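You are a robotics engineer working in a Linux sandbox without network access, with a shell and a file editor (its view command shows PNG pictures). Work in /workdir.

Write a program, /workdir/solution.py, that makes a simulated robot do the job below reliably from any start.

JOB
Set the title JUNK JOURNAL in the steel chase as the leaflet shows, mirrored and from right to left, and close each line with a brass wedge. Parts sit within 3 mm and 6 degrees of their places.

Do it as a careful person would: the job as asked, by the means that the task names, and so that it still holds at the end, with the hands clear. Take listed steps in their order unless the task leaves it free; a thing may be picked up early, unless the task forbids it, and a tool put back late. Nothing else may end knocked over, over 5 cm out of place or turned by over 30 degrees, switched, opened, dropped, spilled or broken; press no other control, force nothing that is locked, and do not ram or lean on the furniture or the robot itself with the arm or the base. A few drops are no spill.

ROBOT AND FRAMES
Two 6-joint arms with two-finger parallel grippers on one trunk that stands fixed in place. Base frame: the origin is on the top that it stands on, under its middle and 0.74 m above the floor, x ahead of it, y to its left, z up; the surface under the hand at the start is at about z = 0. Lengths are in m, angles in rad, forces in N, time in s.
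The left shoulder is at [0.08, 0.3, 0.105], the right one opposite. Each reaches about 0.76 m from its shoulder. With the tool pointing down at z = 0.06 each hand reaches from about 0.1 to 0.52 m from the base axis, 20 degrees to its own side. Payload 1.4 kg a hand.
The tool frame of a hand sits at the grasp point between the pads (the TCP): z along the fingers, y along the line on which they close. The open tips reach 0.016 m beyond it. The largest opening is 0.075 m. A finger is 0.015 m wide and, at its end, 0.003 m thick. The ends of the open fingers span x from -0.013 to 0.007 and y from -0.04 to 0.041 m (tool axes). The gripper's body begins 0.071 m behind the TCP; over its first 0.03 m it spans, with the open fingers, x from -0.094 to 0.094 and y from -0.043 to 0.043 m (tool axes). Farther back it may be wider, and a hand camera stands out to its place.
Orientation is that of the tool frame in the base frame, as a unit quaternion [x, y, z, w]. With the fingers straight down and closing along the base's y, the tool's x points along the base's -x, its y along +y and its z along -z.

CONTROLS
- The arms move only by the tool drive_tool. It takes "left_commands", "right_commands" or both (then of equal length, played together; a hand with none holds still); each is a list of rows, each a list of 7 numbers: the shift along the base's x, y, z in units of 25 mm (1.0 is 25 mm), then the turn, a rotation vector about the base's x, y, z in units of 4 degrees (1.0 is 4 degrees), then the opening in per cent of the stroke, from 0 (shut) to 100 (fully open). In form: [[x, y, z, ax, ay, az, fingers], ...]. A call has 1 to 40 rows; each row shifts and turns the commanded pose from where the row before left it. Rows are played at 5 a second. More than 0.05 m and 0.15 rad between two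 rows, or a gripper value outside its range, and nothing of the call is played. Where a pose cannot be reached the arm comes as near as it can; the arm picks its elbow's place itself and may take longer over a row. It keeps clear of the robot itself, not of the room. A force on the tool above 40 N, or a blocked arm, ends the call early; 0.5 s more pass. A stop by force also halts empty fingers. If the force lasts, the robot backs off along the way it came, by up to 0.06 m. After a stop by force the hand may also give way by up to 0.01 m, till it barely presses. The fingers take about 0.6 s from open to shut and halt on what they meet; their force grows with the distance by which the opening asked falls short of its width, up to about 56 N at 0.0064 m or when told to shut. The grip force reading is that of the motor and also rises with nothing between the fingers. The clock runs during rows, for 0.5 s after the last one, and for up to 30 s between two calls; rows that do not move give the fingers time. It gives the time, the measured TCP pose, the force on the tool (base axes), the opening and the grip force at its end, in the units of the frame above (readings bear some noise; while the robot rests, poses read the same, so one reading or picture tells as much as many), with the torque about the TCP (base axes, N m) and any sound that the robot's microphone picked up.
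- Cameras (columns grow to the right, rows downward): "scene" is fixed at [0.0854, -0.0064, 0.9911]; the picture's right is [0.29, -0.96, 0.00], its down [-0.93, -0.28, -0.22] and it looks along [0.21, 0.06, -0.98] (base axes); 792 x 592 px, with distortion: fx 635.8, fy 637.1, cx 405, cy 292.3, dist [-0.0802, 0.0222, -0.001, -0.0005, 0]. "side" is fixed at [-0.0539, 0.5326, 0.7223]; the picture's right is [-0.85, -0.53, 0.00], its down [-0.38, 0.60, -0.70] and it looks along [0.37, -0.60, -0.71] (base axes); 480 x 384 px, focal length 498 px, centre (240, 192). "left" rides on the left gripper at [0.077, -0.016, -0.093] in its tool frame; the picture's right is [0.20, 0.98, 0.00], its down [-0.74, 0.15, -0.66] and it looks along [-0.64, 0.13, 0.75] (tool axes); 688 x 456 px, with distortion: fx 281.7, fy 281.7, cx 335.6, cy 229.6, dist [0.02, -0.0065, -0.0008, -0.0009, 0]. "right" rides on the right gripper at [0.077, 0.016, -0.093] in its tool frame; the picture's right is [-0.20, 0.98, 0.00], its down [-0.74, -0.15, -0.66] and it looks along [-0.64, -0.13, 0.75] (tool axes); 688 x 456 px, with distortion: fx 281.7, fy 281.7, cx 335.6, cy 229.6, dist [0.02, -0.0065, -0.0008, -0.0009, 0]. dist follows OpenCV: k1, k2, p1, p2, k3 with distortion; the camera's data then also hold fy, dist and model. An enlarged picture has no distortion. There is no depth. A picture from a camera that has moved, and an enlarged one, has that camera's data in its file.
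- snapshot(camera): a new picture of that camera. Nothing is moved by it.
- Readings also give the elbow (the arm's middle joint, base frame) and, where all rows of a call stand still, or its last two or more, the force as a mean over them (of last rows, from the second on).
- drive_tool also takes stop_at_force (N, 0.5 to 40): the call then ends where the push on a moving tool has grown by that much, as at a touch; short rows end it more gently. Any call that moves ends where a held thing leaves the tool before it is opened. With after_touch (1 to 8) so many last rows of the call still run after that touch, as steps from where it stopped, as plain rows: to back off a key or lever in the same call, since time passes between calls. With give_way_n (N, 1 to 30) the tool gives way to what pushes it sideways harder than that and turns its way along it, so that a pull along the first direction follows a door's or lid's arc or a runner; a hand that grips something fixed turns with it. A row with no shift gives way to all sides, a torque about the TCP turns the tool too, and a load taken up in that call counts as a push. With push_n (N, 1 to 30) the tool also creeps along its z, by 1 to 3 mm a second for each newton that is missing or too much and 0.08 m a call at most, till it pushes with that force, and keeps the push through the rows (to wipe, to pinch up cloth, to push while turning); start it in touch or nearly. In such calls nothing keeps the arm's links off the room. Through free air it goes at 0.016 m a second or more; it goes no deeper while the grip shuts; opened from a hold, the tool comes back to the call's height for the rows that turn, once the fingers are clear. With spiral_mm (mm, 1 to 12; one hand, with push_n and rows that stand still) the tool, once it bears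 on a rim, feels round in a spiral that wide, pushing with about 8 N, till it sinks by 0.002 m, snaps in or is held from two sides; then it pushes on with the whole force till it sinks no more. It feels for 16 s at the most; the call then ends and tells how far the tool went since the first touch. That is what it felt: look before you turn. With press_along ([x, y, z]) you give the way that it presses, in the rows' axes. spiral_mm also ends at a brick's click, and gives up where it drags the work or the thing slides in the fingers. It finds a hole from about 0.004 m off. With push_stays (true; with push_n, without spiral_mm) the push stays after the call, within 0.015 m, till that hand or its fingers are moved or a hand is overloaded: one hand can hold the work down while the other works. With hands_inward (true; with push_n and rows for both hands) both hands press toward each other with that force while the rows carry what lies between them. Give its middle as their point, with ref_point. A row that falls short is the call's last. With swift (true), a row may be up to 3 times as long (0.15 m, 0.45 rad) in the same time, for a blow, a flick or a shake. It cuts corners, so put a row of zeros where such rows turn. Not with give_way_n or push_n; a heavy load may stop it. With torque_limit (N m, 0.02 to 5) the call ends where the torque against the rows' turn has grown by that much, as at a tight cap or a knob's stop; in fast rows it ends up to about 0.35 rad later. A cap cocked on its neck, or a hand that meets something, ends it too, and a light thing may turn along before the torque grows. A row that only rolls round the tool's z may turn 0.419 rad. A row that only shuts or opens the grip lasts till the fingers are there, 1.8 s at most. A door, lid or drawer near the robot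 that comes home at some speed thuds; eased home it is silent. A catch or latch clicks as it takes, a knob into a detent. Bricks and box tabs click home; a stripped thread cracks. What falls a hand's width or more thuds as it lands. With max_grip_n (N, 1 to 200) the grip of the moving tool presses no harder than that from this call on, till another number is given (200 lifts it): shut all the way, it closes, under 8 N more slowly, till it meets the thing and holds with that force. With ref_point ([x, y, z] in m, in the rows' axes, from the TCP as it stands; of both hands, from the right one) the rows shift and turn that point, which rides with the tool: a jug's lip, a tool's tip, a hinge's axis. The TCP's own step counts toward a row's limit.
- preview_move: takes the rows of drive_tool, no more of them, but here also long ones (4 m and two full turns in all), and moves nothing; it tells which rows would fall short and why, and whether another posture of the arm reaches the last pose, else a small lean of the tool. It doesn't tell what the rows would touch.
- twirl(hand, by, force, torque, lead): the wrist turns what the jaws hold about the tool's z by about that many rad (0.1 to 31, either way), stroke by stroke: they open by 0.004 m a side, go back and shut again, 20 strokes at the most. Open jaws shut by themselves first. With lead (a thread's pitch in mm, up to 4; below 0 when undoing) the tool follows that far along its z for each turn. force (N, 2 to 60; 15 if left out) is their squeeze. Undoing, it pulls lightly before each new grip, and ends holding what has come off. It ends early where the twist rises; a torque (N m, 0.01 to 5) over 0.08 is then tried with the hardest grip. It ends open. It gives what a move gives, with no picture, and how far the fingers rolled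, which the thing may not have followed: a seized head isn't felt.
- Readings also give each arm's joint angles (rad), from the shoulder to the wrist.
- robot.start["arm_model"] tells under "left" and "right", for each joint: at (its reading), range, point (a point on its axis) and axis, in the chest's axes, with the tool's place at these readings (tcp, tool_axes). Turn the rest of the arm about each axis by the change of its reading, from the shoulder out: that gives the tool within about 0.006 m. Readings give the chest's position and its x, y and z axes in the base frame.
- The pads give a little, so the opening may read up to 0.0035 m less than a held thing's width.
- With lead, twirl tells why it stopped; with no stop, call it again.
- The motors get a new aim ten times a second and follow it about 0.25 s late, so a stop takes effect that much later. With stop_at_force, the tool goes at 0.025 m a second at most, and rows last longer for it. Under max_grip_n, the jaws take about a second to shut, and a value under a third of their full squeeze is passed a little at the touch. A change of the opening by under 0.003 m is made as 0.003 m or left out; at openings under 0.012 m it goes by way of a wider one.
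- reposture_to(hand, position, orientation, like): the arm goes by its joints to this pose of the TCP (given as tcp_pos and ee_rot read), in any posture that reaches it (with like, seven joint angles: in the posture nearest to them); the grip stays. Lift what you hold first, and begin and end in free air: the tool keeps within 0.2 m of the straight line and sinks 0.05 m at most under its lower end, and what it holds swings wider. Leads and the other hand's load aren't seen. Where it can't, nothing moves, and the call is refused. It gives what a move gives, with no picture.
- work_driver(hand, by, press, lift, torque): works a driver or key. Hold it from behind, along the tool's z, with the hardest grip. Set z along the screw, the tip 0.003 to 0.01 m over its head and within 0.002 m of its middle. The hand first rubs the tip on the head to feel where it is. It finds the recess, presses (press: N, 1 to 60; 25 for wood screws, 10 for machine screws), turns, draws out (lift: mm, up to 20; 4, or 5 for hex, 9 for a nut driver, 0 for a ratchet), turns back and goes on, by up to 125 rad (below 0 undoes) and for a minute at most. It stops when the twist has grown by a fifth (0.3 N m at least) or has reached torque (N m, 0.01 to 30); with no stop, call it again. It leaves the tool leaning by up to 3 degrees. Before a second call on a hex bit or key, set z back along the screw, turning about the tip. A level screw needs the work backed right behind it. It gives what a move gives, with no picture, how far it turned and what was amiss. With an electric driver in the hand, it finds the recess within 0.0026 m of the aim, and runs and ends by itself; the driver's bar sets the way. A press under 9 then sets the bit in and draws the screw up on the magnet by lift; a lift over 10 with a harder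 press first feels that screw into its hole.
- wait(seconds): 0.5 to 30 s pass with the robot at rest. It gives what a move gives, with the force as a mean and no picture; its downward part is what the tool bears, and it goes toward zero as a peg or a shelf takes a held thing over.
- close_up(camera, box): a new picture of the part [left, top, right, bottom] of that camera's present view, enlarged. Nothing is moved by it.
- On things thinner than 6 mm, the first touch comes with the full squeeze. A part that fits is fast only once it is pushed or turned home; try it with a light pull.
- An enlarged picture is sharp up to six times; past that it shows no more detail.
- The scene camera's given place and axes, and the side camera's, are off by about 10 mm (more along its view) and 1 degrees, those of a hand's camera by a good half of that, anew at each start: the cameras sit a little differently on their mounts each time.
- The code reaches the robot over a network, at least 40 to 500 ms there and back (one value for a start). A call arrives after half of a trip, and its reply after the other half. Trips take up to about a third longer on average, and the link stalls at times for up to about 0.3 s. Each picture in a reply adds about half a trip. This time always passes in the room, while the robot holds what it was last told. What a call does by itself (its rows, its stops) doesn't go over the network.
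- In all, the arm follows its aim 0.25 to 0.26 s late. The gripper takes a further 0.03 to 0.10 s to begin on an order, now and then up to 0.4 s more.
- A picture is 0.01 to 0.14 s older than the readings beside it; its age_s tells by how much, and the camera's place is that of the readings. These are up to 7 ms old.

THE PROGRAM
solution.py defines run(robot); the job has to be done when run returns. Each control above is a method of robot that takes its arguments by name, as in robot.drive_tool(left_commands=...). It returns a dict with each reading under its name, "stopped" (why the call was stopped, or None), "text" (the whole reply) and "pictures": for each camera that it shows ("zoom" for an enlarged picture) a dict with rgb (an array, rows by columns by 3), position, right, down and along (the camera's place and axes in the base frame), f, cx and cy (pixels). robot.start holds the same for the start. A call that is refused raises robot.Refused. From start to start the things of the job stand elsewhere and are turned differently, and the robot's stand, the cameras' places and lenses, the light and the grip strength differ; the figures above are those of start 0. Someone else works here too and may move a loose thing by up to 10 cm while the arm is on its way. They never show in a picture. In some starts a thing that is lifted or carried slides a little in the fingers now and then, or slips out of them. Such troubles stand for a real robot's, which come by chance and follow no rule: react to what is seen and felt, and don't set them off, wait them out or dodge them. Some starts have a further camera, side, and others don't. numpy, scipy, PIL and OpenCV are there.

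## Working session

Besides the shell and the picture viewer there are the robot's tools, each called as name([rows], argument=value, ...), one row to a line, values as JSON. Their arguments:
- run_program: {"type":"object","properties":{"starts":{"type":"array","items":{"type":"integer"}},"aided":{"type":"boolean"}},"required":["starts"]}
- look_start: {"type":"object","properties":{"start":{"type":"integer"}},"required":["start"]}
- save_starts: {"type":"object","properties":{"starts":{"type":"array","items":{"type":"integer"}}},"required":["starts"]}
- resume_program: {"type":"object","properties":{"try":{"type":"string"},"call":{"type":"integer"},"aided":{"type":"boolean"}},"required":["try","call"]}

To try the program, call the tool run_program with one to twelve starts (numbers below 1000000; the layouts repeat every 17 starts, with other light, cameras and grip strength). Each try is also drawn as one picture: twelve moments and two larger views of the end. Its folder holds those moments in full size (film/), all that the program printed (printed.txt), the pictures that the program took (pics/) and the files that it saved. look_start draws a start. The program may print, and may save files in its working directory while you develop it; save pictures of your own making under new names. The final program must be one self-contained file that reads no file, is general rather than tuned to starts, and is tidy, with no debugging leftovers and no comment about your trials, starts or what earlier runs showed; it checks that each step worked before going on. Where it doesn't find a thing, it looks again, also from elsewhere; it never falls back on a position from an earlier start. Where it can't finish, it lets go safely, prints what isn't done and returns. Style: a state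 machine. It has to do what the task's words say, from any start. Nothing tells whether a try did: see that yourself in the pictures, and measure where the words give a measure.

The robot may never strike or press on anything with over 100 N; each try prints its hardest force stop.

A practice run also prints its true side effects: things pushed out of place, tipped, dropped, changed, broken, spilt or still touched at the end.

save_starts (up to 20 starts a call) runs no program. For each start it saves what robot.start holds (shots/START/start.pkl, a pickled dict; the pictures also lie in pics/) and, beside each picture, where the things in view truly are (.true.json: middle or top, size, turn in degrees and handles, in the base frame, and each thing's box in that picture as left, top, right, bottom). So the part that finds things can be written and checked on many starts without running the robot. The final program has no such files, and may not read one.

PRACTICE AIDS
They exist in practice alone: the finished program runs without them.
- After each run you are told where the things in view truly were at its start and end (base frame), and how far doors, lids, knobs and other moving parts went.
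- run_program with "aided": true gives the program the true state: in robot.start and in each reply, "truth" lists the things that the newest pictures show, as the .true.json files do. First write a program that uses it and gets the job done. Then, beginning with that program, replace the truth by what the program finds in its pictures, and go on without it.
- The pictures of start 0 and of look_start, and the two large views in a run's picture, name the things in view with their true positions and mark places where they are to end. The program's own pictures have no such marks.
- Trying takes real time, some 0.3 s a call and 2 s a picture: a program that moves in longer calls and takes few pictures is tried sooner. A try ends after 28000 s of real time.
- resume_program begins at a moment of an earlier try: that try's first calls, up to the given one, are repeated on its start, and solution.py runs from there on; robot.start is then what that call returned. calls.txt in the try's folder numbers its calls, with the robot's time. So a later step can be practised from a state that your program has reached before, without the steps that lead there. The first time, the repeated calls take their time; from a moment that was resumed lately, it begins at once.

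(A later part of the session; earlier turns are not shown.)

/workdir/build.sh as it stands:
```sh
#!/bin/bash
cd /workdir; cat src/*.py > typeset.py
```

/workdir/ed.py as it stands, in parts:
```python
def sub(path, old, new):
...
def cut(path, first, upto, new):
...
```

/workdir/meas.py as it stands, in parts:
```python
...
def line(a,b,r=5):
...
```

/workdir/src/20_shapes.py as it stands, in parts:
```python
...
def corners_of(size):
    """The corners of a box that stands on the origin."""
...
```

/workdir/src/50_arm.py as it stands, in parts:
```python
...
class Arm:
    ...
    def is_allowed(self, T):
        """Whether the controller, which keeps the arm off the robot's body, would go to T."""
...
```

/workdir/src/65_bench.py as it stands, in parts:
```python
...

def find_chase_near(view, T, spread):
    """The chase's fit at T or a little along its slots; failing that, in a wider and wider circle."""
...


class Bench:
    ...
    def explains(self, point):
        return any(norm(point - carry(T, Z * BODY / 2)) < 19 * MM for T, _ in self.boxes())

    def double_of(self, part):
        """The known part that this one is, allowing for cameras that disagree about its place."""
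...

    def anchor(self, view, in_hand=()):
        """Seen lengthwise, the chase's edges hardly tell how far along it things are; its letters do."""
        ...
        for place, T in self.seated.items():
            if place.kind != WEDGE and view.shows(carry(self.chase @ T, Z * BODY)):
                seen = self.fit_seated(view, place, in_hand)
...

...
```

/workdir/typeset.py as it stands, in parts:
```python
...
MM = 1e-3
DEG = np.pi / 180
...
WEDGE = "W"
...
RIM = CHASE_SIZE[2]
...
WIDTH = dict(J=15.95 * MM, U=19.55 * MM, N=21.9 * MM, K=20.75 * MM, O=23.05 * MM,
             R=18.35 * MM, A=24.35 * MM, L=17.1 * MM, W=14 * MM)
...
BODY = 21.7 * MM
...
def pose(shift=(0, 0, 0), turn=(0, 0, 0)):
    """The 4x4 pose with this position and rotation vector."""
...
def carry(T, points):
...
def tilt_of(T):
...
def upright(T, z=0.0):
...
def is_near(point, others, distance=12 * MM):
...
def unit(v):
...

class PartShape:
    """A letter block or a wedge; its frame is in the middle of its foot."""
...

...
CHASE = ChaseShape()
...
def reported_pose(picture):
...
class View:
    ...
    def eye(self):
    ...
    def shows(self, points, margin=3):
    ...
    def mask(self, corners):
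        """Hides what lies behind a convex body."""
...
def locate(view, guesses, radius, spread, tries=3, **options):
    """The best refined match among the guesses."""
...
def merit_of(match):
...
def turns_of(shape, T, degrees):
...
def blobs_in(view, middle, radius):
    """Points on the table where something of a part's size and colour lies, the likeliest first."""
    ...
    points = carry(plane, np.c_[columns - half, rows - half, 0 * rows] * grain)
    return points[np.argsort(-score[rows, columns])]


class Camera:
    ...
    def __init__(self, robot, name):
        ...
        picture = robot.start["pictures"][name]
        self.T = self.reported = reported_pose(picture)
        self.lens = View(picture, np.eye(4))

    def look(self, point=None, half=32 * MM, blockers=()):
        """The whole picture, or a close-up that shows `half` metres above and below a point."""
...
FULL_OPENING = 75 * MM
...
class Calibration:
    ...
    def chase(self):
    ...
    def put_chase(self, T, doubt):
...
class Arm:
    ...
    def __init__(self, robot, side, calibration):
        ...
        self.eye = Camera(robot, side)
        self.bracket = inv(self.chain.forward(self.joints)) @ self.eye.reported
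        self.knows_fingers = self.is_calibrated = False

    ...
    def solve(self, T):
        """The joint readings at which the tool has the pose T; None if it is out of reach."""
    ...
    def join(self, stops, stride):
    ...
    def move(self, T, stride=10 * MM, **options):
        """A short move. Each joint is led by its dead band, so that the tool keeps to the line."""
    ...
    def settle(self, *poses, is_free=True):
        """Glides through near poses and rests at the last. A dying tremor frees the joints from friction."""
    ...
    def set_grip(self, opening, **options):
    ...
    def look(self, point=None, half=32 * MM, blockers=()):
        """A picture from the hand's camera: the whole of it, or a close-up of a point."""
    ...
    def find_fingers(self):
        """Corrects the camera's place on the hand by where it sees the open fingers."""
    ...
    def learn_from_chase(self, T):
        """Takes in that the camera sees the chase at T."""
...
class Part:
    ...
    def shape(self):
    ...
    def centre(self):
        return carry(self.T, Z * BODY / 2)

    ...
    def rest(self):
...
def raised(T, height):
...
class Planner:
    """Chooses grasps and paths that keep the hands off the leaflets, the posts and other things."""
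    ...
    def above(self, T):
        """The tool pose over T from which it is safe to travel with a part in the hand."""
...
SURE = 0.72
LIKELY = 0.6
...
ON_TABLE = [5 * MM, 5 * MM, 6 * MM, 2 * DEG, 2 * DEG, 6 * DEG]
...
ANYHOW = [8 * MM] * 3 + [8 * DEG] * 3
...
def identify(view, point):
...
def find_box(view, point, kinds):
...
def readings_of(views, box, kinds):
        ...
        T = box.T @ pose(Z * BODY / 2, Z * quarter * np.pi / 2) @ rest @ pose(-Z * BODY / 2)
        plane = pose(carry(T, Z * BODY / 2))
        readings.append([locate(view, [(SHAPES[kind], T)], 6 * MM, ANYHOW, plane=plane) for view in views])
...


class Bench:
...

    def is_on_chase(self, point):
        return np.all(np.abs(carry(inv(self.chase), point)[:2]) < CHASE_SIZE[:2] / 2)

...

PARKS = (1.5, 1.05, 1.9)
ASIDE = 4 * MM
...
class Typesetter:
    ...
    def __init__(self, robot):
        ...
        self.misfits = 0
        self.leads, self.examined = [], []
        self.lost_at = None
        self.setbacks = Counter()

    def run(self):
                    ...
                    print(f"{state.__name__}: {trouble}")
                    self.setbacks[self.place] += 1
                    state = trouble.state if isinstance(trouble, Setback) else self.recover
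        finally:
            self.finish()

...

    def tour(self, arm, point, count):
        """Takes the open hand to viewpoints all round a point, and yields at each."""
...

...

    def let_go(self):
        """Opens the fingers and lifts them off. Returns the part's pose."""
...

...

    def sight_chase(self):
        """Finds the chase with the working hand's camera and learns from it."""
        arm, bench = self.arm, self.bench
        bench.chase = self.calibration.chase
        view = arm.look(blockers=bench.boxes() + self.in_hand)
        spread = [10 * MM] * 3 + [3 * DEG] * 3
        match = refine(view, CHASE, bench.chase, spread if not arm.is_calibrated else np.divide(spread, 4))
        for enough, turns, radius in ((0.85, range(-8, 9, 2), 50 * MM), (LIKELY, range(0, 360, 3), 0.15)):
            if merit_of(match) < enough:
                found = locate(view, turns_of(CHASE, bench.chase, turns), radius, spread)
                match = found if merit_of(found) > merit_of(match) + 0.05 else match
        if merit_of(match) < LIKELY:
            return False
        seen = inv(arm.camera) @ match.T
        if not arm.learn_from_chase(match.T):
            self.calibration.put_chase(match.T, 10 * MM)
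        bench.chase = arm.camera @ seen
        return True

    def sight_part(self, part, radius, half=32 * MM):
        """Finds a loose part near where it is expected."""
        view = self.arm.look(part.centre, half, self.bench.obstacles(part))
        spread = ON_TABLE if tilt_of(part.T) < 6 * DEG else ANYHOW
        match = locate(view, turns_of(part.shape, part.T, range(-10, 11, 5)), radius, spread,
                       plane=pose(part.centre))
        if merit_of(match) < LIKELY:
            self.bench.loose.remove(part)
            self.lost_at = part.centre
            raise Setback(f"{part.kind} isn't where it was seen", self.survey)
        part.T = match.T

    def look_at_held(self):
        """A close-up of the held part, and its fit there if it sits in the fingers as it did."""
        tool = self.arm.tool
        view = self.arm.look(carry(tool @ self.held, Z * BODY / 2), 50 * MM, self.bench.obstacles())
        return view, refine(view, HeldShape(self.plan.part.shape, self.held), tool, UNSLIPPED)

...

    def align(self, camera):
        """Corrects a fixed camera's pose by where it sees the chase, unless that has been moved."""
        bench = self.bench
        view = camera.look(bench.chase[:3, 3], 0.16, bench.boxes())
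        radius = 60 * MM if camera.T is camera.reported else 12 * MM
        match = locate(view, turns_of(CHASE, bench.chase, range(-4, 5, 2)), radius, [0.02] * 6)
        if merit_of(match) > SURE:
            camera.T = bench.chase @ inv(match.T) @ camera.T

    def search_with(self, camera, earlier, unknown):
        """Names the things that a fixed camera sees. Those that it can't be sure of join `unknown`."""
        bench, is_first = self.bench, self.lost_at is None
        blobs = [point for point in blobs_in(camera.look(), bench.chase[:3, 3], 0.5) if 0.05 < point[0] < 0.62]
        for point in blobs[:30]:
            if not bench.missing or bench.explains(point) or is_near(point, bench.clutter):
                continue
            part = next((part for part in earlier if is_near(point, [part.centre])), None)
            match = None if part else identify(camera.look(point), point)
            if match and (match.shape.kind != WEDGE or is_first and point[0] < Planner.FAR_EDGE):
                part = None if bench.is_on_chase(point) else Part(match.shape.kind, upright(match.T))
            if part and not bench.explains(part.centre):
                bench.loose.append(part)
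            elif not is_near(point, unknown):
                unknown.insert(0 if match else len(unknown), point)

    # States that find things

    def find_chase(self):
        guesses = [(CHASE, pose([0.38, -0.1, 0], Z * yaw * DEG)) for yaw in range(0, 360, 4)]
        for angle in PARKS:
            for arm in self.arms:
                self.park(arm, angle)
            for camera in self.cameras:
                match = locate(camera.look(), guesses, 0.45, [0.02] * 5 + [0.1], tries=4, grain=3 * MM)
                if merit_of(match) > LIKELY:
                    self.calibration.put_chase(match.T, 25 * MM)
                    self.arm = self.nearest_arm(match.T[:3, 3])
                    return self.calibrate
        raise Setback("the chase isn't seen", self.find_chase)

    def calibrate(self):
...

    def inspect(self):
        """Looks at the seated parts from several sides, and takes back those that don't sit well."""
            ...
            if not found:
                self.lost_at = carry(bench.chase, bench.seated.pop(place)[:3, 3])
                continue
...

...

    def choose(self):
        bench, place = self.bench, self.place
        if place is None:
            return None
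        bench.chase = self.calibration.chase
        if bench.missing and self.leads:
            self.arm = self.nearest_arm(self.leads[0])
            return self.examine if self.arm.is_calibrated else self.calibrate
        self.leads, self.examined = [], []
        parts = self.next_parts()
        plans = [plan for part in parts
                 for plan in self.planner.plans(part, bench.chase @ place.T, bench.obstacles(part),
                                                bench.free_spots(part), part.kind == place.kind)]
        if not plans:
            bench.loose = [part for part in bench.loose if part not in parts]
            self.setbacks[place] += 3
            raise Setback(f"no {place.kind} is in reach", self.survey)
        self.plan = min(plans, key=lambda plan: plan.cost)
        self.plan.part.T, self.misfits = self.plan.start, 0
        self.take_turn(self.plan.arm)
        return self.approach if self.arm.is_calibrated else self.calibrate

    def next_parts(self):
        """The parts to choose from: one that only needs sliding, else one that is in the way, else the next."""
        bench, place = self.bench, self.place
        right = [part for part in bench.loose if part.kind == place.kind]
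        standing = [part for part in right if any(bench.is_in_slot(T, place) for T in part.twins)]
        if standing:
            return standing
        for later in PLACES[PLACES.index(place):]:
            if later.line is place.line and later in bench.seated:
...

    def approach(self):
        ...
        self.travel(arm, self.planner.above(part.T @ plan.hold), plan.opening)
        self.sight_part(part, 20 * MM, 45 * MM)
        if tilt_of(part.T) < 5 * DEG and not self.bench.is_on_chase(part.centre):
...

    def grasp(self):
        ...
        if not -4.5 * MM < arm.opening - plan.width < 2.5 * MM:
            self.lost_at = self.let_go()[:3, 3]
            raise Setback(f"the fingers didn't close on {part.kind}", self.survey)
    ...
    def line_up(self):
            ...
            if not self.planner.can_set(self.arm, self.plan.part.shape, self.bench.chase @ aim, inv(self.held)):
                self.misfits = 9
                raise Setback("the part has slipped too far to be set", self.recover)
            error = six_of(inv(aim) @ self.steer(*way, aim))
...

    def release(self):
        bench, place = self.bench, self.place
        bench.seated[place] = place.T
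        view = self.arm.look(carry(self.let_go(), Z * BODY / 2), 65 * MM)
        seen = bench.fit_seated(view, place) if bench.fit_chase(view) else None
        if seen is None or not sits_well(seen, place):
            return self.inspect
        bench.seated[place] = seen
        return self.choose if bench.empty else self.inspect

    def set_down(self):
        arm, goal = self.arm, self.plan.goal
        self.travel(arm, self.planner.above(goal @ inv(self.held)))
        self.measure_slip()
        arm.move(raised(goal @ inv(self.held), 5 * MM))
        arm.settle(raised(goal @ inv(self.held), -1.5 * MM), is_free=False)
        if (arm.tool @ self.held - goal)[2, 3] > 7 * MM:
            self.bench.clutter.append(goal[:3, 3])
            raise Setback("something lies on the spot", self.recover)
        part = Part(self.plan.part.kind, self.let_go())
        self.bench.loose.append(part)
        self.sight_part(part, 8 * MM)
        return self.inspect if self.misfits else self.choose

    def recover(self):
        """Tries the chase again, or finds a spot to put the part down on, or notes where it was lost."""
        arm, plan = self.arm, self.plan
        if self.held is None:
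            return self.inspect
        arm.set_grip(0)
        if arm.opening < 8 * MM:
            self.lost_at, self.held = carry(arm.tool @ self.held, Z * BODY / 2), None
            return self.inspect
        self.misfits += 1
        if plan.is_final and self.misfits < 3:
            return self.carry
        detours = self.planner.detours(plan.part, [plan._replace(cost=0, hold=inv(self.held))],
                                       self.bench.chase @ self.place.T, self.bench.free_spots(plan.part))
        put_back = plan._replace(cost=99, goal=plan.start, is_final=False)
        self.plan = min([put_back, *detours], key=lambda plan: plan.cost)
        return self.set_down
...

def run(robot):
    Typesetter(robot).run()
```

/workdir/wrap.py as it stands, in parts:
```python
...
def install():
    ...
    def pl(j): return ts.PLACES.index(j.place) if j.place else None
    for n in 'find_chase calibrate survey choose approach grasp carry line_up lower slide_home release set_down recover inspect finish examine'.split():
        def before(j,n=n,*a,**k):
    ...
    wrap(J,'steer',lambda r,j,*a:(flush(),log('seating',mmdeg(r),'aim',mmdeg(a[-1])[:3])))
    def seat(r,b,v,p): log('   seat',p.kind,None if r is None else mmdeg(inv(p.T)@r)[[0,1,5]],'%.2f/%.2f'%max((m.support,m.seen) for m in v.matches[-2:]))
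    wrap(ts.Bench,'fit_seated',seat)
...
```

```bash
cd /workdir && python - <<'E'
from ed import *
sub('b','''    def anchor(self, view, in_hand=()):''','''    def anchor(self, view, in_hand=(), but=None):''')
sub('b','''            if place.kind != WEDGE and view.shows(''','''            if place is not but and place.kind != WEDGE and view.shows(''')
sub('j','PARKS = (1.5, 1.05, 1.9)','PARKS = (1.5, 1.05, 1.9, 0.2)')
sub('j','''        self.leads, self.examined = [], []
        self.lost_at = None
''','''        self.leads, self.examined, self.lost = [], [], []
''')
sub('j','''                    self.setbacks[self.place] += 1
''','''                    self.setbacks[self.place] += 1
                    self.planner.snags.append((self.arm, self.arm.tool))
''')
cut('j','    def tour(self','    def let_go','''    def overviews(self):
        """Yields the fixed cameras again and again, with the arms in one posture after another."""
        for angle in PARKS:
            for arm in self.arms:
                self.park(arm, angle)
            yield from self.cameras

    def tour(self, arm, point, count):
        """Takes the open hand to viewpoints all round a point, and yields at each."""
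        self.take_turn(arm)
        viewpoints = self.planner.viewpoints(arm, point, count)
        ways = [norm(arm.solve(T) - arm.joints) for T in viewpoints]
        for T in viewpoints[::-1] if ways and ways[-1] < ways[0] else viewpoints:
            try:
                self.travel(arm, T)
            except Interrupted:
                continue
            if arm.grip < FULL_OPENING:
                arm.set_grip(FULL_OPENING)
            yield

    def steer(self, *aims):
        """Glides the held part through poses in the chase's frame. Returns the pose that it is seen in."""
        bench = self.bench
        self.arm.settle(*(bench.chase @ aim @ inv(self.held) for aim in aims), is_free=aims[-1][2, 3] > RIM)
        view, match = self.look_at_held()
        if match.support < 0.5 * self.held_support and match.seen > 0.3:
            raise Setback("the part has shifted in the fingers", self.recover)
        if not bench.fit_chase(view, self.in_hand):
            raise Setback("the chase isn't where it was seen", self.recover)
        bench.anchor(view, self.in_hand)
        return inv(bench.chase) @ self.arm.tool @ self.held

    def aim(self, back, z):
        """The held part's place, or a pose `back` from its neighbour as far as the slot allows.

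        A part that meets the rim creeps away from the shoulder, so the aim is a little on the near side."""
        place = self.place
        x = place.T[0, 3] - 0.2 * MM
        last = (WIDTH[place.kind] / 2 - place.line.half_length + 1.2 * MM) if z < RIM + 5 * MM else -1
        inward = unit(carry(inv(self.bench.chase @ place.T), self.arm.chain.points[0]))
        return pose([max(x - back, min(x, last)), place.line.y + 0.4 * MM * inward[1], z])

''')
cut('j','    def sight_chase(self):','    def look_at_held','''    def sight_chase(self):
        """Finds the chase with the working hand's camera and learns from it."""
        arm, bench = self.arm, self.bench
        bench.chase = self.calibration.chase
        view = arm.look(blockers=bench.boxes() + self.in_hand)
        spread = np.array([10 * MM] * 3 + [3 * DEG] * 3) / (4 if arm.is_calibrated else 1)
        match = find_chase_near(view, bench.chase, spread)
        if merit_of(match) < LIKELY:
            return False
        bench.chase = match.T
        if self.in_hand:
            bench.anchor(view, self.in_hand)
        seen = inv(arm.camera) @ bench.chase
        if not arm.learn_from_chase(bench.chase):
            self.calibration.put_chase(bench.chase, 10 * MM)
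        bench.chase = arm.camera @ seen
        return True

    def sight_part(self, part, radius, half=32 * MM):
        """Finds a loose part near where it is expected."""
        view = self.arm.look(part.centre, half, self.bench.obstacles(part))
        spread = ON_TABLE if tilt_of(part.T) < 6 * DEG else ANYHOW
        match = locate(view, turns_of(part.shape, part.T, range(-10, 11, 5)), radius, spread,
                       plane=pose(part.centre))
        if merit_of(match) < LIKELY:
            self.bench.loose.remove(part)
            self.lost.append(part.centre)
            raise Setback(f"{part.kind} isn't where it was seen", self.survey)
        part.T = match.T

''')
cut('j','    def align(self, camera):','    def inspect(self):','''    def align(self, camera):
        """Corrects a fixed camera's pose by where it sees the chase, of which an arm may hide half."""
        bench = self.bench
        view = camera.look(bench.chase[:3, 3], 0.16, bench.boxes())
        match = locate(view, turns_of(CHASE, bench.chase, range(-4, 5, 2)), 60 * MM, [0.02] * 6)
        if merit_of(match) > max(0.45, camera.merit - 0.1):
            camera.T, camera.merit = bench.chase @ inv(match.T) @ camera.T, merit_of(match)

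    def search_with(self, camera, earlier):
        """Names the things that a fixed camera sees. Those that it can't be sure of become leads."""
        bench, is_first = self.bench, not earlier and not self.bench.seated
        for point in blobs_in(camera.look(), bench.chase[:3, 3], 0.5)[:30]:
            if not bench.missing or bench.explains(point) or is_near(point, bench.clutter):
                continue
            part = next((part for part in earlier if is_near(point, [part.centre])), None)
            if not (part or bench.is_on_chase(point) or is_near(point, self.lost, 25 * MM)):
                match = identify(camera.look(point), point)
                if match and (match.shape.kind != WEDGE or is_first and point[0] < Planner.FAR_EDGE):
                    part = Part(match.shape.kind, upright(match.T))
            if part is None:
                self.add_lead(point)
            elif not (bench.explains(part.centre) or bench.double_of(part)):
                bench.loose.append(part)

    def add_lead(self, point):
        if not is_near(point, self.leads + self.examined, 20 * MM):
            self.leads.append(point)

    def spot(self, lead):
        """The unknown thing that the hand's camera sees at a lead. Others that it sees become leads."""
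        bench, view = self.bench, self.arm.look()
        for T, size in bench.boxes():
            view.mask(carry(T, corners_of(size)))
        blobs = [blob for blob in blobs_in(view, lead, 0.17) if not bench.explains(blob)]
        point = next((blob for blob in blobs if is_near(blob, [lead], 30 * MM)), None)
        for blob in blobs[:3]:
            if blob is point:
                self.examined.append(point)
            else:
                self.add_lead(blob)
        return lead if point is None and bench.is_on_chase(lead) else point

    # States that find things

    def find_chase(self):
        guesses = [(CHASE, pose([0.38, -0.1, 0], Z * yaw * DEG)) for yaw in range(0, 360, 4)]
        matches = []
        for camera in self.overviews():
            matches.append(locate(camera.look(), guesses, 0.45, [0.02] * 5 + [0.1], tries=4, grain=3 * MM))
            if merit_of(matches[-1]) > SURE:
                break
        match = max(matches, key=merit_of)
        if merit_of(match) < 0.35:
            raise Setback("the chase isn't seen", self.find_chase)
        self.calibration.put_chase(match.T, 25 * MM)
        self.arm = self.nearest_arm(match.T[:3, 3])
        return self.calibrate

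    def calibrate(self):
        arm, sightings = self.arm, []
        for _ in self.tour(arm, self.calibration.chase[:3, 3], 5):
            arm.knows_fingers = arm.knows_fingers or arm.find_fingers()
            sightings.append(self.sight_chase())
        if sightings and not any(sightings):
            raise Setback("the hand's camera doesn't see the chase", self.find_chase)
        arm.is_calibrated = True
        return self.choose if self.bench.loose or self.leads else self.survey

    def survey(self):
        """Looks for the loose parts with the fixed cameras, and notes where to look for the rest."""
        bench = self.bench
        earlier, bench.loose, bench.chase = bench.loose, [], self.calibration.chase
        self.leads, self.examined = [], []
        for camera in self.overviews():
            self.align(camera)
            self.search_with(camera, earlier)
            self.leads = [lead for lead in self.leads if not bench.explains(lead)]
            is_promising = self.lost and is_near(self.lost[-1], self.leads, 0.12)
            if not bench.missing or is_promising and camera is self.cameras[-1]:
                break
        bench.loose += [part for part in earlier if part.kind in bench.missing
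                        and not (bench.explains(part.centre) or bench.double_of(part))]
        if not (bench.missing or earlier or bench.seated):
            bench.clutter = list(self.leads)
        sweep = [bench.chase[:3, 3] * Y + [x, y, 0] for x in (0.2, 0.42) for y in (0, -0.22, 0.22)]
        for point in self.lost[-1:] + sweep:
            self.add_lead(np.r_[point[:2], BODY / 2])
        return self.choose

    def examine(self):
        """Looks closely and from all sides at what lies at the next lead."""
        bench, arm, lead = self.bench, self.arm, self.leads.pop(0)
        self.examined.append(lead)
        views, reading = [], []
        for count, _ in enumerate(self.tour(arm, lead, 4)):
            point = centre_of(reading[-1].T) if reading else self.spot(lead)
            if point is not None:
                views.append(arm.look(point, 40 * MM, bench.obstacles()))
                reading = read_part(views, point, bench.missing, reading)
            if not reading:
                views = []
            if shows_letter(views, reading) or count and not reading:
                break
        if reading and np.median([merit_of(match) for match in reading]) > SURE:
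            bench.note(Part(reading[-1].shape.kind, max(reading, key=merit_of).T))
        return self.choose

''')
sub('j','self.lost_at = carry(bench.chase, bench.seated.pop(place)[:3, 3])','self.lost.append(centre_of(bench.chase @ bench.seated.pop(place)))')
cut('j','    def choose(self):','    def next_parts','''    def choose(self):
        bench, place = self.bench, self.place
        if place is None:
            return None
        bench.chase = self.calibration.chase
        if bench.missing and self.leads and len(self.examined) < 30:
            focus = self.lost[-1] if self.lost else bench.chase[:3, 3]
            self.leads.sort(key=lambda lead: norm(lead - focus))
            self.arm = self.nearest_arm(self.leads[0])
            return self.examine if self.arm.is_calibrated else self.calibrate
        self.leads, self.examined = [], []
        parts = self.next_parts()
        plans = [plan for part in parts
                 for plan in self.planner.plans(part, bench.chase @ place.T, bench.obstacles(part),
                                                bench.free_spots(part), part.kind == place.kind)]
        if not plans:
            bench.loose = [part for part in bench.loose if part not in parts]
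            self.planner.snags.clear()
            self.setbacks[place] += 3
            raise Setback(f"no {place.kind} is in reach", self.survey)
        self.plan = plan = min(plans, key=lambda plan: plan.cost)
        plan.part.T, self.misfits = plan.start, 0
        self.take_turn(plan.arm)
        if not plan.arm.is_calibrated:
            return self.calibrate
        barred = [T for T in (plan.start @ plan.hold, plan.goal @ plan.hold) if not plan.arm.is_allowed(T)]
        self.planner.snags += [(plan.arm, T) for T in barred]
        return self.choose if barred else self.approach

''')
sub('j','self.sight_part(part, 20 * MM, 45 * MM)','self.sight_part(part, 32 * MM, 55 * MM)')
sub('j','self.lost_at = self.let_go()[:3, 3]','self.lost.append(centre_of(self.let_go()))')
sub('j','''                self.misfits = 9
                raise Setback("the part has slipped too far to be set", self.recover)''','''                raise Setback("the part has slipped too far to be set", self.put_aside)''')
cut('j','    def release(self):','def run(robot)','''    def release(self):
        bench, place = self.bench, self.place
        bench.seated[place] = place.T
        centre = centre_of(self.let_go())
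        view = self.arm.look(centre, 65 * MM)
        if not bench.fit_chase(view):
            return self.inspect
        bench.anchor(view, but=place)
        seen = bench.fit_seated(view, place)
        if seen is None or not sits_well(seen, place):
            return self.inspect
        bench.seated[place] = seen
        self.planner.snags.clear()
        self.lost.clear()
        return self.choose if bench.empty else self.inspect

    def set_down(self):
        arm, goal = self.arm, self.plan.goal
        self.travel(arm, self.planner.above(goal @ inv(self.held)))
        self.measure_slip()
        arm.move(raised(goal @ inv(self.held), 5 * MM))
        arm.settle(raised(goal @ inv(self.held), -1.5 * MM), is_free=False)
        if (arm.tool @ self.held - goal)[2, 3] > 7 * MM:
            self.bench.clutter.append(goal[:3, 3])
            raise Setback("something lies on the spot", self.put_aside)
        part = Part(self.plan.part.kind, self.let_go())
        if max(tilt_of(self.plan.start), tilt_of(goal)) > 8 * DEG:
            self.lost.append(part.centre)
            self.leads = [part.centre]
        else:
            self.bench.loose.append(part)
            self.sight_part(part, 8 * MM)
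        return self.inspect if self.misfits else self.choose

    def recover(self):
        """Tries the chase again with a part that is still held, or notes where it was lost."""
        arm = self.arm
        if self.held is None:
            return self.inspect
        arm.set_grip(0)
        if arm.opening < 8 * MM:
            self.lost.append(centre_of(arm.tool @ self.held))
            self.held = None
            return self.inspect
        self.misfits += 1
        return self.carry if self.plan.is_final and self.misfits < 3 else self.put_aside

    def put_aside(self):
        """Finds a spot for the held part, from where it can be taken anew."""
        bench, plan = self.bench, self.plan
        detours = self.planner.detours(plan.part, [plan._replace(cost=0, hold=inv(self.held))],
                                       bench.chase @ self.place.T, bench.obstacles(), bench.free_spots(plan.part))
        put_back = plan._replace(cost=99, goal=plan.start, is_final=False)
        self.plan = min([put_back, *detours], key=lambda plan: plan.cost)
        self.misfits += 1
        return self.set_down

    def finish(self):
        """Puts down what is still held, takes the hands clear, and tells what isn't done."""
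        troubles = Setback, Interrupted, self.robot.Refused
        if self.held is not None:
            with suppress(*troubles):
                self.put_aside()
                self.set_down()
        if self.held is not None:
            with suppress(*troubles):
                self.arm.move(raised(self.arm.tool, -(self.arm.tool @ self.held)[2, 3]), stop_at_force=6)
            with suppress(*troubles):
                self.let_go()
        for arm in self.arms:
            with suppress(*troubles):
                self.park(arm)
        left = [f"{place.kind} of {place.line.text}" for place in self.bench.empty]
        print("Not set: " + ", ".join(left) if left else "Both lines are set and wedged.")


''')
sub('j','view = self.arm.look(carry(tool @ self.held, Z * BODY / 2), 50 * MM','view = self.arm.look(centre_of(tool @ self.held), 50 * MM')
sub('s','''class PartShape:''','''def centre_of(T):
    """The middle of a part that has the pose T."""
    return carry(T, Z * BODY / 2)


class PartShape:''')
sub('p','return carry(self.T, Z * BODY / 2)','return centre_of(self.T)')
sub('b','norm(point - carry(T, Z * BODY / 2))','norm(point - centre_of(T))')
sub('b','plane = pose(carry(T, Z * BODY / 2))','plane = pose(centre_of(T))')
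sub('b','''def find_chase_near''','''def read_part(views, point, kinds, reading):
    """What the views show at a point, as one match for each; empty if it is no part."""
    if not reading:
        match = identify(views[0], point)
        if match and match.shape.kind != WEDGE:
            return [match]
        reading = [find_box(views[0], point, kinds)]
    return readings_of(views, reading[0], kinds)[0] if merit_of(reading[0]) > 0.5 else []


def shows_letter(views, reading):
    """Whether the last view leaves no doubt, since it shows the letter itself."""
    if not reading or reading[-1].shape.kind == WEDGE:
        return False
    match = reading[-1]
    return merit_of(match) > SURE and unit(views[-1].eye - centre_of(match.T)) @ match.T[:3, 2] > 0.4


def find_chase_near''')
sub('b','''    def is_on_chase(self''','''    def note(self, part):
        """Takes in a part that was seen closely."""
        double = self.double_of(part)
        if double:
            double.T = part.T
        elif not self.explains(part.centre):
            self.loose.append(part)

    def is_on_chase(self''')
sub('v','''        self.T = self.reported = reported_pose(picture)
''','''        self.T, self.merit = reported_pose(picture), 0
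''')
sub('a','@ self.eye.reported','@ self.eye.T')
sub('v','''    return points[np.argsort(-score[rows, columns])]''','''    return [point for point in points[np.argsort(-score[rows, columns])] if 0.05 < point[0] < 0.62]''')
E
./build.sh; grep -n "lost_at" typeset.py; python -m pyflakes typeset.py 2>/dev/null; sed -i "s/ set_down recover inspect/ set_down recover put_aside inspect/; s/def seat(r,b,v,p): log/def seat(r,b,v,p,*a): S['state'] in ('release','inspect') and log/" wrap.py; sed -i "s/P.bulk/BULK/g" p2.py; python p2.py | tail -1; python p1.py
```

```text
939
0 Jr+30/0.8 Ur+20/0.8 Nl+20/0.4 Kl+10/0.1 Wr+20/0.4 Jr+20/0.4 Or+20/0.4 U~l+0/3.0 Ul+10/0.1 R~l+0/3.2 Rl+10/0.1 Nl+30/0.8 Ar+10/0.1 Lr+10/0.2 Wl+20/0.4 2s
1 Jl+0/0.0 Ul+10/0.1 Nr+10/0.1 Kl+10/0.2 Wr+20/1.0 Jr+10/0.4 Or+20/0.4 Ul+0/0.0 Rl+0/0.0 Nl+10/0.1 A~r+0/3.4 Al+10/0.1 Ll+10/0.3 W~r+0/4.4 Wl+20/1.0 1s
2 Jr+0/0.0 Ur+0/0.0 Nr+10/0.1 Kr+10/0.1 Wr+0/0.0 Jr-10/0.1 Or+0/0.0 Ur+0/0.1 Rr+0/0.0 Nr+10/0.1 Ar+10/0.3 Lr+10/0.5 Wr+0/0.0 1s
3 Jl+30/1.1 Ur+0/0.0 Nr+0/0.0 Kr+0/0.5 Wr+0/0.0 J~l+30/4.3 Jr+0/0.0 Or+0/0.0 Ul+20/0.4 Rr+0/0.0 Nr+10/0.1 A~r+10/3.0 Ar+0/0.1 L~l+0/2.9 Lr+0/0.1 Wr+0/0.0 2s
4 Jr+0/0.0 Ur+0/0.0 Nr+0/0.1 Kr+10/0.1 Wr+0/0.0 Jr-10/2.2 Or+0/0.0 Ur+10/0.1 Rr+10/0.1 Nr+10/0.3 Ar+0/0.0 Lr+0/0.0 Wr+0/0.0 1s
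5 Jr+10/0.1 Ul+10/0.2 Nr+10/0.1 Kl+10/0.1 Wl+20/0.4 J~l+0/3.0 Jr+0/1.9 Ol+30/1.2 Ul+10/0.1 Rl+10/0.3 Nr+30/0.8 A~r+20/3.6 Al+0/0.0 Ll+10/0.2 Wr+10/0.3 2s
6 Jl+10/0.1 Ul+10/0.3 Nr+10/0.1 K~l+0/3.2 Kr+10/0.1 Wr+20/0.4 Jl+20/1.2 Ol+30/0.9 Ur+30/1.1 Rl+30/1.6 Nr+30/0.9 Ar+20/0.5 Lr-10/0.3 Wr-10/0.1 1s
7 Jr+0/0.0 Ur+0/0.0 Nr+0/0.0 K~r+20/3.7 Kr-10/0.5 Wr+0/0.0 Jr+10/0.3 Or+10/0.1 Ur+10/0.1 Rr+10/0.1 Nr+0/0.1 Ar-10/0.8 Lr+20/0.8 Wr+0/0.1 1s
8 Jl+20/0.4 Ur+0/0.0 Nr+0/0.0 Kl+10/0.1 Wr+10/0.3 J~r+0/2.8 Jr+0/0.1 Or+10/0.1 Ul+10/0.2 Rl+10/0.1 Nl+10/0.1 A~r+0/2.9 Al+0/0.0 Lr+0/0.0 Wl+20/0.4 2s
9 Jr+0/0.0 Ur+10/0.1 Nr+0/0.1 Kr+10/0.1 Wr+0/0.0 Jr+10/0.4 Or+20/0.4 Ur+0/0.5 Rr+10/0.5 Nr+20/0.6 Ar+0/0.0 Lr+10/0.2 Wr+0/0.1 1s
10 Jr+0/0.1 U~l+0/3.0 Ur+10/0.1 Nl+10/0.1 Kr+10/0.4 Wr+20/1.0 J~l+0/3.0 Jr+0/0.0 Or+0/0.0 U~l+10/3.3 Ul+10/0.1 Rr+20/0.4 Nl+30/0.9 Ar+10/0.1 L~l+0/3.1 Ll+10/0.2 Wr+10/0.3 3s
11 Jr-10/0.2 Ur+0/0.0 Nr+0/0.0 Kr+0/0.0 Wr+0/0.1 Jr+10/0.3 Or+0/0.0 Ur+0/0.0 Rr+0/0.0 Nr+0/0.1 Ar+0/0.0 Lr+10/0.2 Wr-20/0.4 1s
12 J~l+0/3.3 Jl+10/0.4 Ul+10/0.1 Nr+20/0.5 K~r+10/3.5 Kl+10/0.1 Wl+20/0.4 Jr-10/2.7 Ol+30/0.8 Ul+0/1.0 Rl+10/0.1 Nr+10/0.1 Ar+10/0.3 Ll+10/0.1 Wr+20/1.0 2s
13 Jl+20/0.4 Ul+10/0.1 Nl+10/0.1 Kl+10/0.1 Wr+20/0.4 Jr+20/0.4 Or+10/0.2 Ul+20/0.9 Rl+20/0.4 Nr+10/0.1 Al+10/0.1 Lr+10/0.1 Wr+20/0.4 1s
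14 Jr+10/0.2 Ur+0/0.0 Nr+0/0.1 Kr+0/0.0 Wr+0/0.0 Jr-10/0.3 Or+10/0.1 Ur+10/0.1 Rr+0/0.1 Nr+0/0.1 Ar+0/0.1 Lr+0/0.0 Wr+0/0.0 1s
15 Jr+0/0.5 Ul+20/0.4 Nr+10/0.2 Kl+10/0.1 Wl+20/0.4 J~l+0/3.2 Jr+0/0.0 Or+0/0.0 Ur+10/0.7 Rl+10/0.1 Nr+20/0.7 A~r+0/3.0 Al+0/0.0 Lr+20/0.5 Wl+30/0.8 2s
16 Jr+10/0.1 Ur+10/0.1 Nr+10/0.1 Kr+20/0.4 Wr+20/1.0 Jl+20/0.4 Or+0/0.0 Ul+10/0.1 Rl+10/0.1 Nr+10/0.1 A~r-10/3.5 Al+0/0.0 Lr+10/0.1 Wr+10/0.7 1s
```

```bash
cd /workdir && ls && cat build.sh && wc -l src/*.py typeset.py && cat solution.py && cat wrap.py && df -h /workdir | tail -1
```

```text
__pycache__
b1.py
bev.py
build.sh
cal.pkl
dbg.py
dev.py
e1.py
e2.py
ed.py
f1.py
f2.py
f3.py
glyph_imgs.pkl
glyphs.pkl
k1.py
kin.py
l1.py
layout.py
meas.py
meas2.py
ov.py
ovm.py
p1.py
p2.py
pics
probe_d.pkl
q1.py
q2.py
rechase.py
runs
shots
solution.py
solution_dev.py
src
src_018
src_020
start0
survey.py
survey2.py
t1.py
t2.py
t3.py
t4.py
t5.py
t6.py
t7.py
typeset.py
v1.py
v2.py
v3.py
v4.py
vis0.py
wrap.py
xerr.py
zooms.pkl
#!/bin/bash
cd /workdir; cat src/*.py > typeset.py
    78 src/10_head.py
   152 src/20_shapes.py
   251 src/30_view.py
   103 src/40_chain.py
   191 src/50_arm.py
   279 src/60_plan.py
   168 src/65_bench.py
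   526 src/70_job.py
  1748 typeset.py
  3496 total
import sys; sys.path.insert(0,'/workdir')
from wrap import run
"""dev wrapper: logs states, matches and moves; saves overlays"""
import sys,time,os,pickle,traceback
sys.path.insert(0,'/workdir')
import typeset as ts, numpy as np, cv2
from typeset import MM,DEG,inv,six_of
np.set_printoptions(precision=1,suppress=True,linewidth=200)
LOG=open('log.txt','w',buffering=1)
S=dict(job=None,n=0,t=0,view=None,calls=0,truth=None)
def log(*a): print('%6.1f'%S['t'],*a,file=LOG)
def mmdeg(T): d=six_of(T);return np.r_[d[:3]*1e3,d[3:]/DEG]
def wrap(obj,name,after=None,before=None):
    f=getattr(obj,name)
    def g(*a,**k):
        if before: before(*a,**k)
        r=f(*a,**k)
        if after: after(r,*a,**k)
        return r
    g.__name__=name
    setattr(obj,name,g)
class Robot:
    def __init__(s,r): s.r=r;s.start=r.start;s.Refused=r.Refused
    def __getattr__(s,n):
        f=getattr(s.r,n)
        def g(**k):
            r=f(**k);S['calls']+=1;S['reply']=r if 'time' in r else S.get('reply');S['t']=r.get('time',S['t'])
            if r.get('truth'): S['truth']=r['truth']
            if r.get('stopped'): log('STOPPED',r['stopped'])
            if 'heard' in r['text'] or 'sound' in r['text']: log('SOUND',[l for l in r['text'].split('\n') if 'heard' in l or 'sound' in l])
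            if r.get('pictures'): S['pic']=list(r['pictures'].values())[0]
            return r
        return g
def kind(s): return 'h'+s.shape.kind if hasattr(s,'held') else getattr(s,'kind','C')
def truth_near(p):
    T=[t for t in S['truth'] or [] if 'letter' in t['name'] or 'wedge' in t['name']]
    if not T: return ''
    t=min(T,key=lambda t:np.linalg.norm(np.array(t['centre'])-p));return 'TRUE %s %s yaw %s tilt %s'%(t['name'][6:9],t['centre'],t['yaw'],t['tilt'])
def flush():
    v=S['view']
    if v is None: return
    im=np.ascontiguousarray(v.raw['rgb'][:,:,::-1]).copy()
    best={}
    for m in v.matches:
        k=id(m.shape)
        if k not in best or ts.merit_of(m)>=ts.merit_of(best[k]): best[k]=m
    ms=sorted(best.values(),key=lambda m:-ts.merit_of(m))[:2]
    if v.state=='inspect': ms=list(best.values())
    for m,col in zip(ms,((0,0,255),)+((255,0,0),)*20):
        for u in v.project(v.edges_of(m.shape,m.T).points):
            cv2.circle(im,(int(u[0]*16),int(u[1]*16)),14,col,-1,cv2.LINE_AA,4)
    t='%d %s '%(v.n,v.state)+' '.join('%s %.2f/%.2f'%(kind(m.shape),m.support,m.seen) for m in ms[:3])
    cv2.putText(im,t,(3,18),0,.6,(0,0,0),4);cv2.putText(im,t,(3,18),0,.6,(255,255,255),1)
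    cv2.imwrite('ov/%03d.jpg'%v.n,im);log('   pic',t,'call',v.call)
    if KEEP: pickle.dump(dict(tool=S['job'].arm.tool,held=S['job'].held,pic=v.raw,T=v.T,masked=np.packbits(v.masked),blockers=v.blockers,matches=[(kind(m.shape),m.T,m.support) for m in v.matches]),open('ov/%03d.pkl'%v.n,'wb'))
    S['view']=None
KEEP=True
def looked(v,*a,**k):
    flush();S['n']+=1;v.n=S['n'];v.matches=[];v.state=S.get('state');v.raw=S['pic'];v.call=S['calls'];S['view']=v
def install():
    os.makedirs('ov',exist_ok=True)
    wrap(ts.Camera,'look',looked)
    wrap(ts,'refine',lambda m,v,*a,**k:v.matches.append(m))
    J=ts.Typesetter
    def pl(j): return ts.PLACES.index(j.place) if j.place else None
    for n in 'find_chase calibrate survey choose approach grasp carry line_up lower slide_home release set_down recover put_aside inspect finish examine'.split():
        def before(j,n=n,*a,**k):
            flush();S['state']=n;S['job']=j;log('==',n,pl(j),j.arm.side,'cpu %.0f'%time.process_time(),'call',S['calls'])
        wrap(J,n,before=before)
    def chose(r,j):
        p=j.plan
        if r and r.__name__=='approach': log('PLAN',p.part.kind,p.arm.side,'cost %.1f'%p.cost,'final' if p.is_final else 'detour to %s'%mmdeg(p.goal),'from',mmdeg(p.start),'hold',mmdeg(inv(ts.HAND_DOWN)@p.hold),'open %.0f'%(p.opening*1e3))
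    wrap(J,'choose',chose)
    def stock(r,j): flush();b=j.bench;log('LOOSE',' '.join('%s%d(%d,%d,%d|%d)'%(p.kind,p.rest,*np.round(p.T[:3,3]*1e3),ts.yaw_of(p.T)/DEG) for p in b.loose),'missing',dict(b.missing),'leads',np.round(np.array(j.leads).reshape(-1,3)[:3,:2]*1e3).tolist())
    wrap(J,'survey',stock);wrap(J,'examine',stock)
    wrap(J,'sight_chase',lambda r,j:(flush(),log('chase',r,mmdeg(j.bench.chase),'ekf',mmdeg(j.calibration.chase)[[0,1,5]],'off',j.calibration.offsets(j.arm.side)*1e3)))
    wrap(J,'sight_part',lambda r,j,p,*a,**k:(flush(),log('part',mmdeg(p.T),'hold err',mmdeg(inv(p.T@j.plan.hold)@j.arm.tool),truth_near(p.centre))))
    def was(j): S['held']=j.held
    def slip(r,j):
        ms=S['view'].matches;d=mmdeg(j.held@inv(S['held']));big=np.abs(d[:3]).max()>1.5 or np.abs(d[3:]).max()>2
        log('held',mmdeg(j.held@j.plan.hold),'kept %.2f/%.2f'%(ms[0].support,ms[0].seen),'best %.2f'%max(m.support for m in ms),'SLIP %s'%d if big else '','open %.1f'%(j.arm.opening*1e3),truth_near((j.arm.tool@j.held)[:3,3]+[0,0,.011]))
    wrap(J,'measure_slip',slip,was);wrap(J,'look_at_held',lambda r,j:S['state'] in ('carry','set_down') or log('held',mmdeg(j.held@j.plan.hold),'kept %.2f/%.2f'%r[1][2:],truth_near((j.arm.tool@j.held)[:3,3]+[0,0,.011])))
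    wrap(J,'steer',lambda r,j,*a:(flush(),log('seating',mmdeg(r),'aim',mmdeg(a[-1])[:3])))
    def seat(r,b,v,p,*a): S['state'] in ('release','inspect') and log('   seat',p.kind,None if r is None else mmdeg(inv(p.T)@r)[[0,1,5]],'%.2f/%.2f'%max((m.support,m.seen) for m in v.matches[-2:]))
    wrap(ts.Bench,'fit_seated',seat)
    wrap(J,'inspect',lambda r,j:(flush(),log('INSPECTED',' '.join('%s%s'%(p.kind,mmdeg(inv(p.T)@T)[[0,1,5]]) for p,T in j.bench.seated.items()))))
    def moved(name):
        def f(r,a,*x,**k): T=x[0] if name=='move' else x[-1];log('  ',name,'err',np.r_[(a.tool-T)[:3,3]*1e3,mmdeg(inv(T)@a.tool)[3:]],'F',np.array(S['reply'][a.side+'_force']))
        return f
    wrap(ts.Arm,'move',moved('move'),lambda *a,**k:flush());wrap(ts.Arm,'settle',moved('settle'),lambda *a,**k:flush())
    wrap(ts.Arm,'set_grip',lambda r,a,*x,**k:log('   grip %.1f force %.1f'%(a.opening*1e3,S['reply'][a.side+'_grasp_force'])))
    wrap(ts.Arm,'find_fingers',lambda r,a:log('fingers',r,mmdeg(a.bracket)))
    import builtins
    ts.print=lambda *a:(log('PRINT',*a),builtins.print(*a))
def run(robot,hook=None):
    install()
    if hook: hook()
    try: ts.run(Robot(robot))
    except Exception: log(traceback.format_exc());traceback.print_exc()
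    flush();print('robot time %.0f cpu %.0f pics %d calls %d'%(S['t'],time.process_time(),S['n'],S['calls']))
/dev/vda        252G  9.3G   72G  12% /
```

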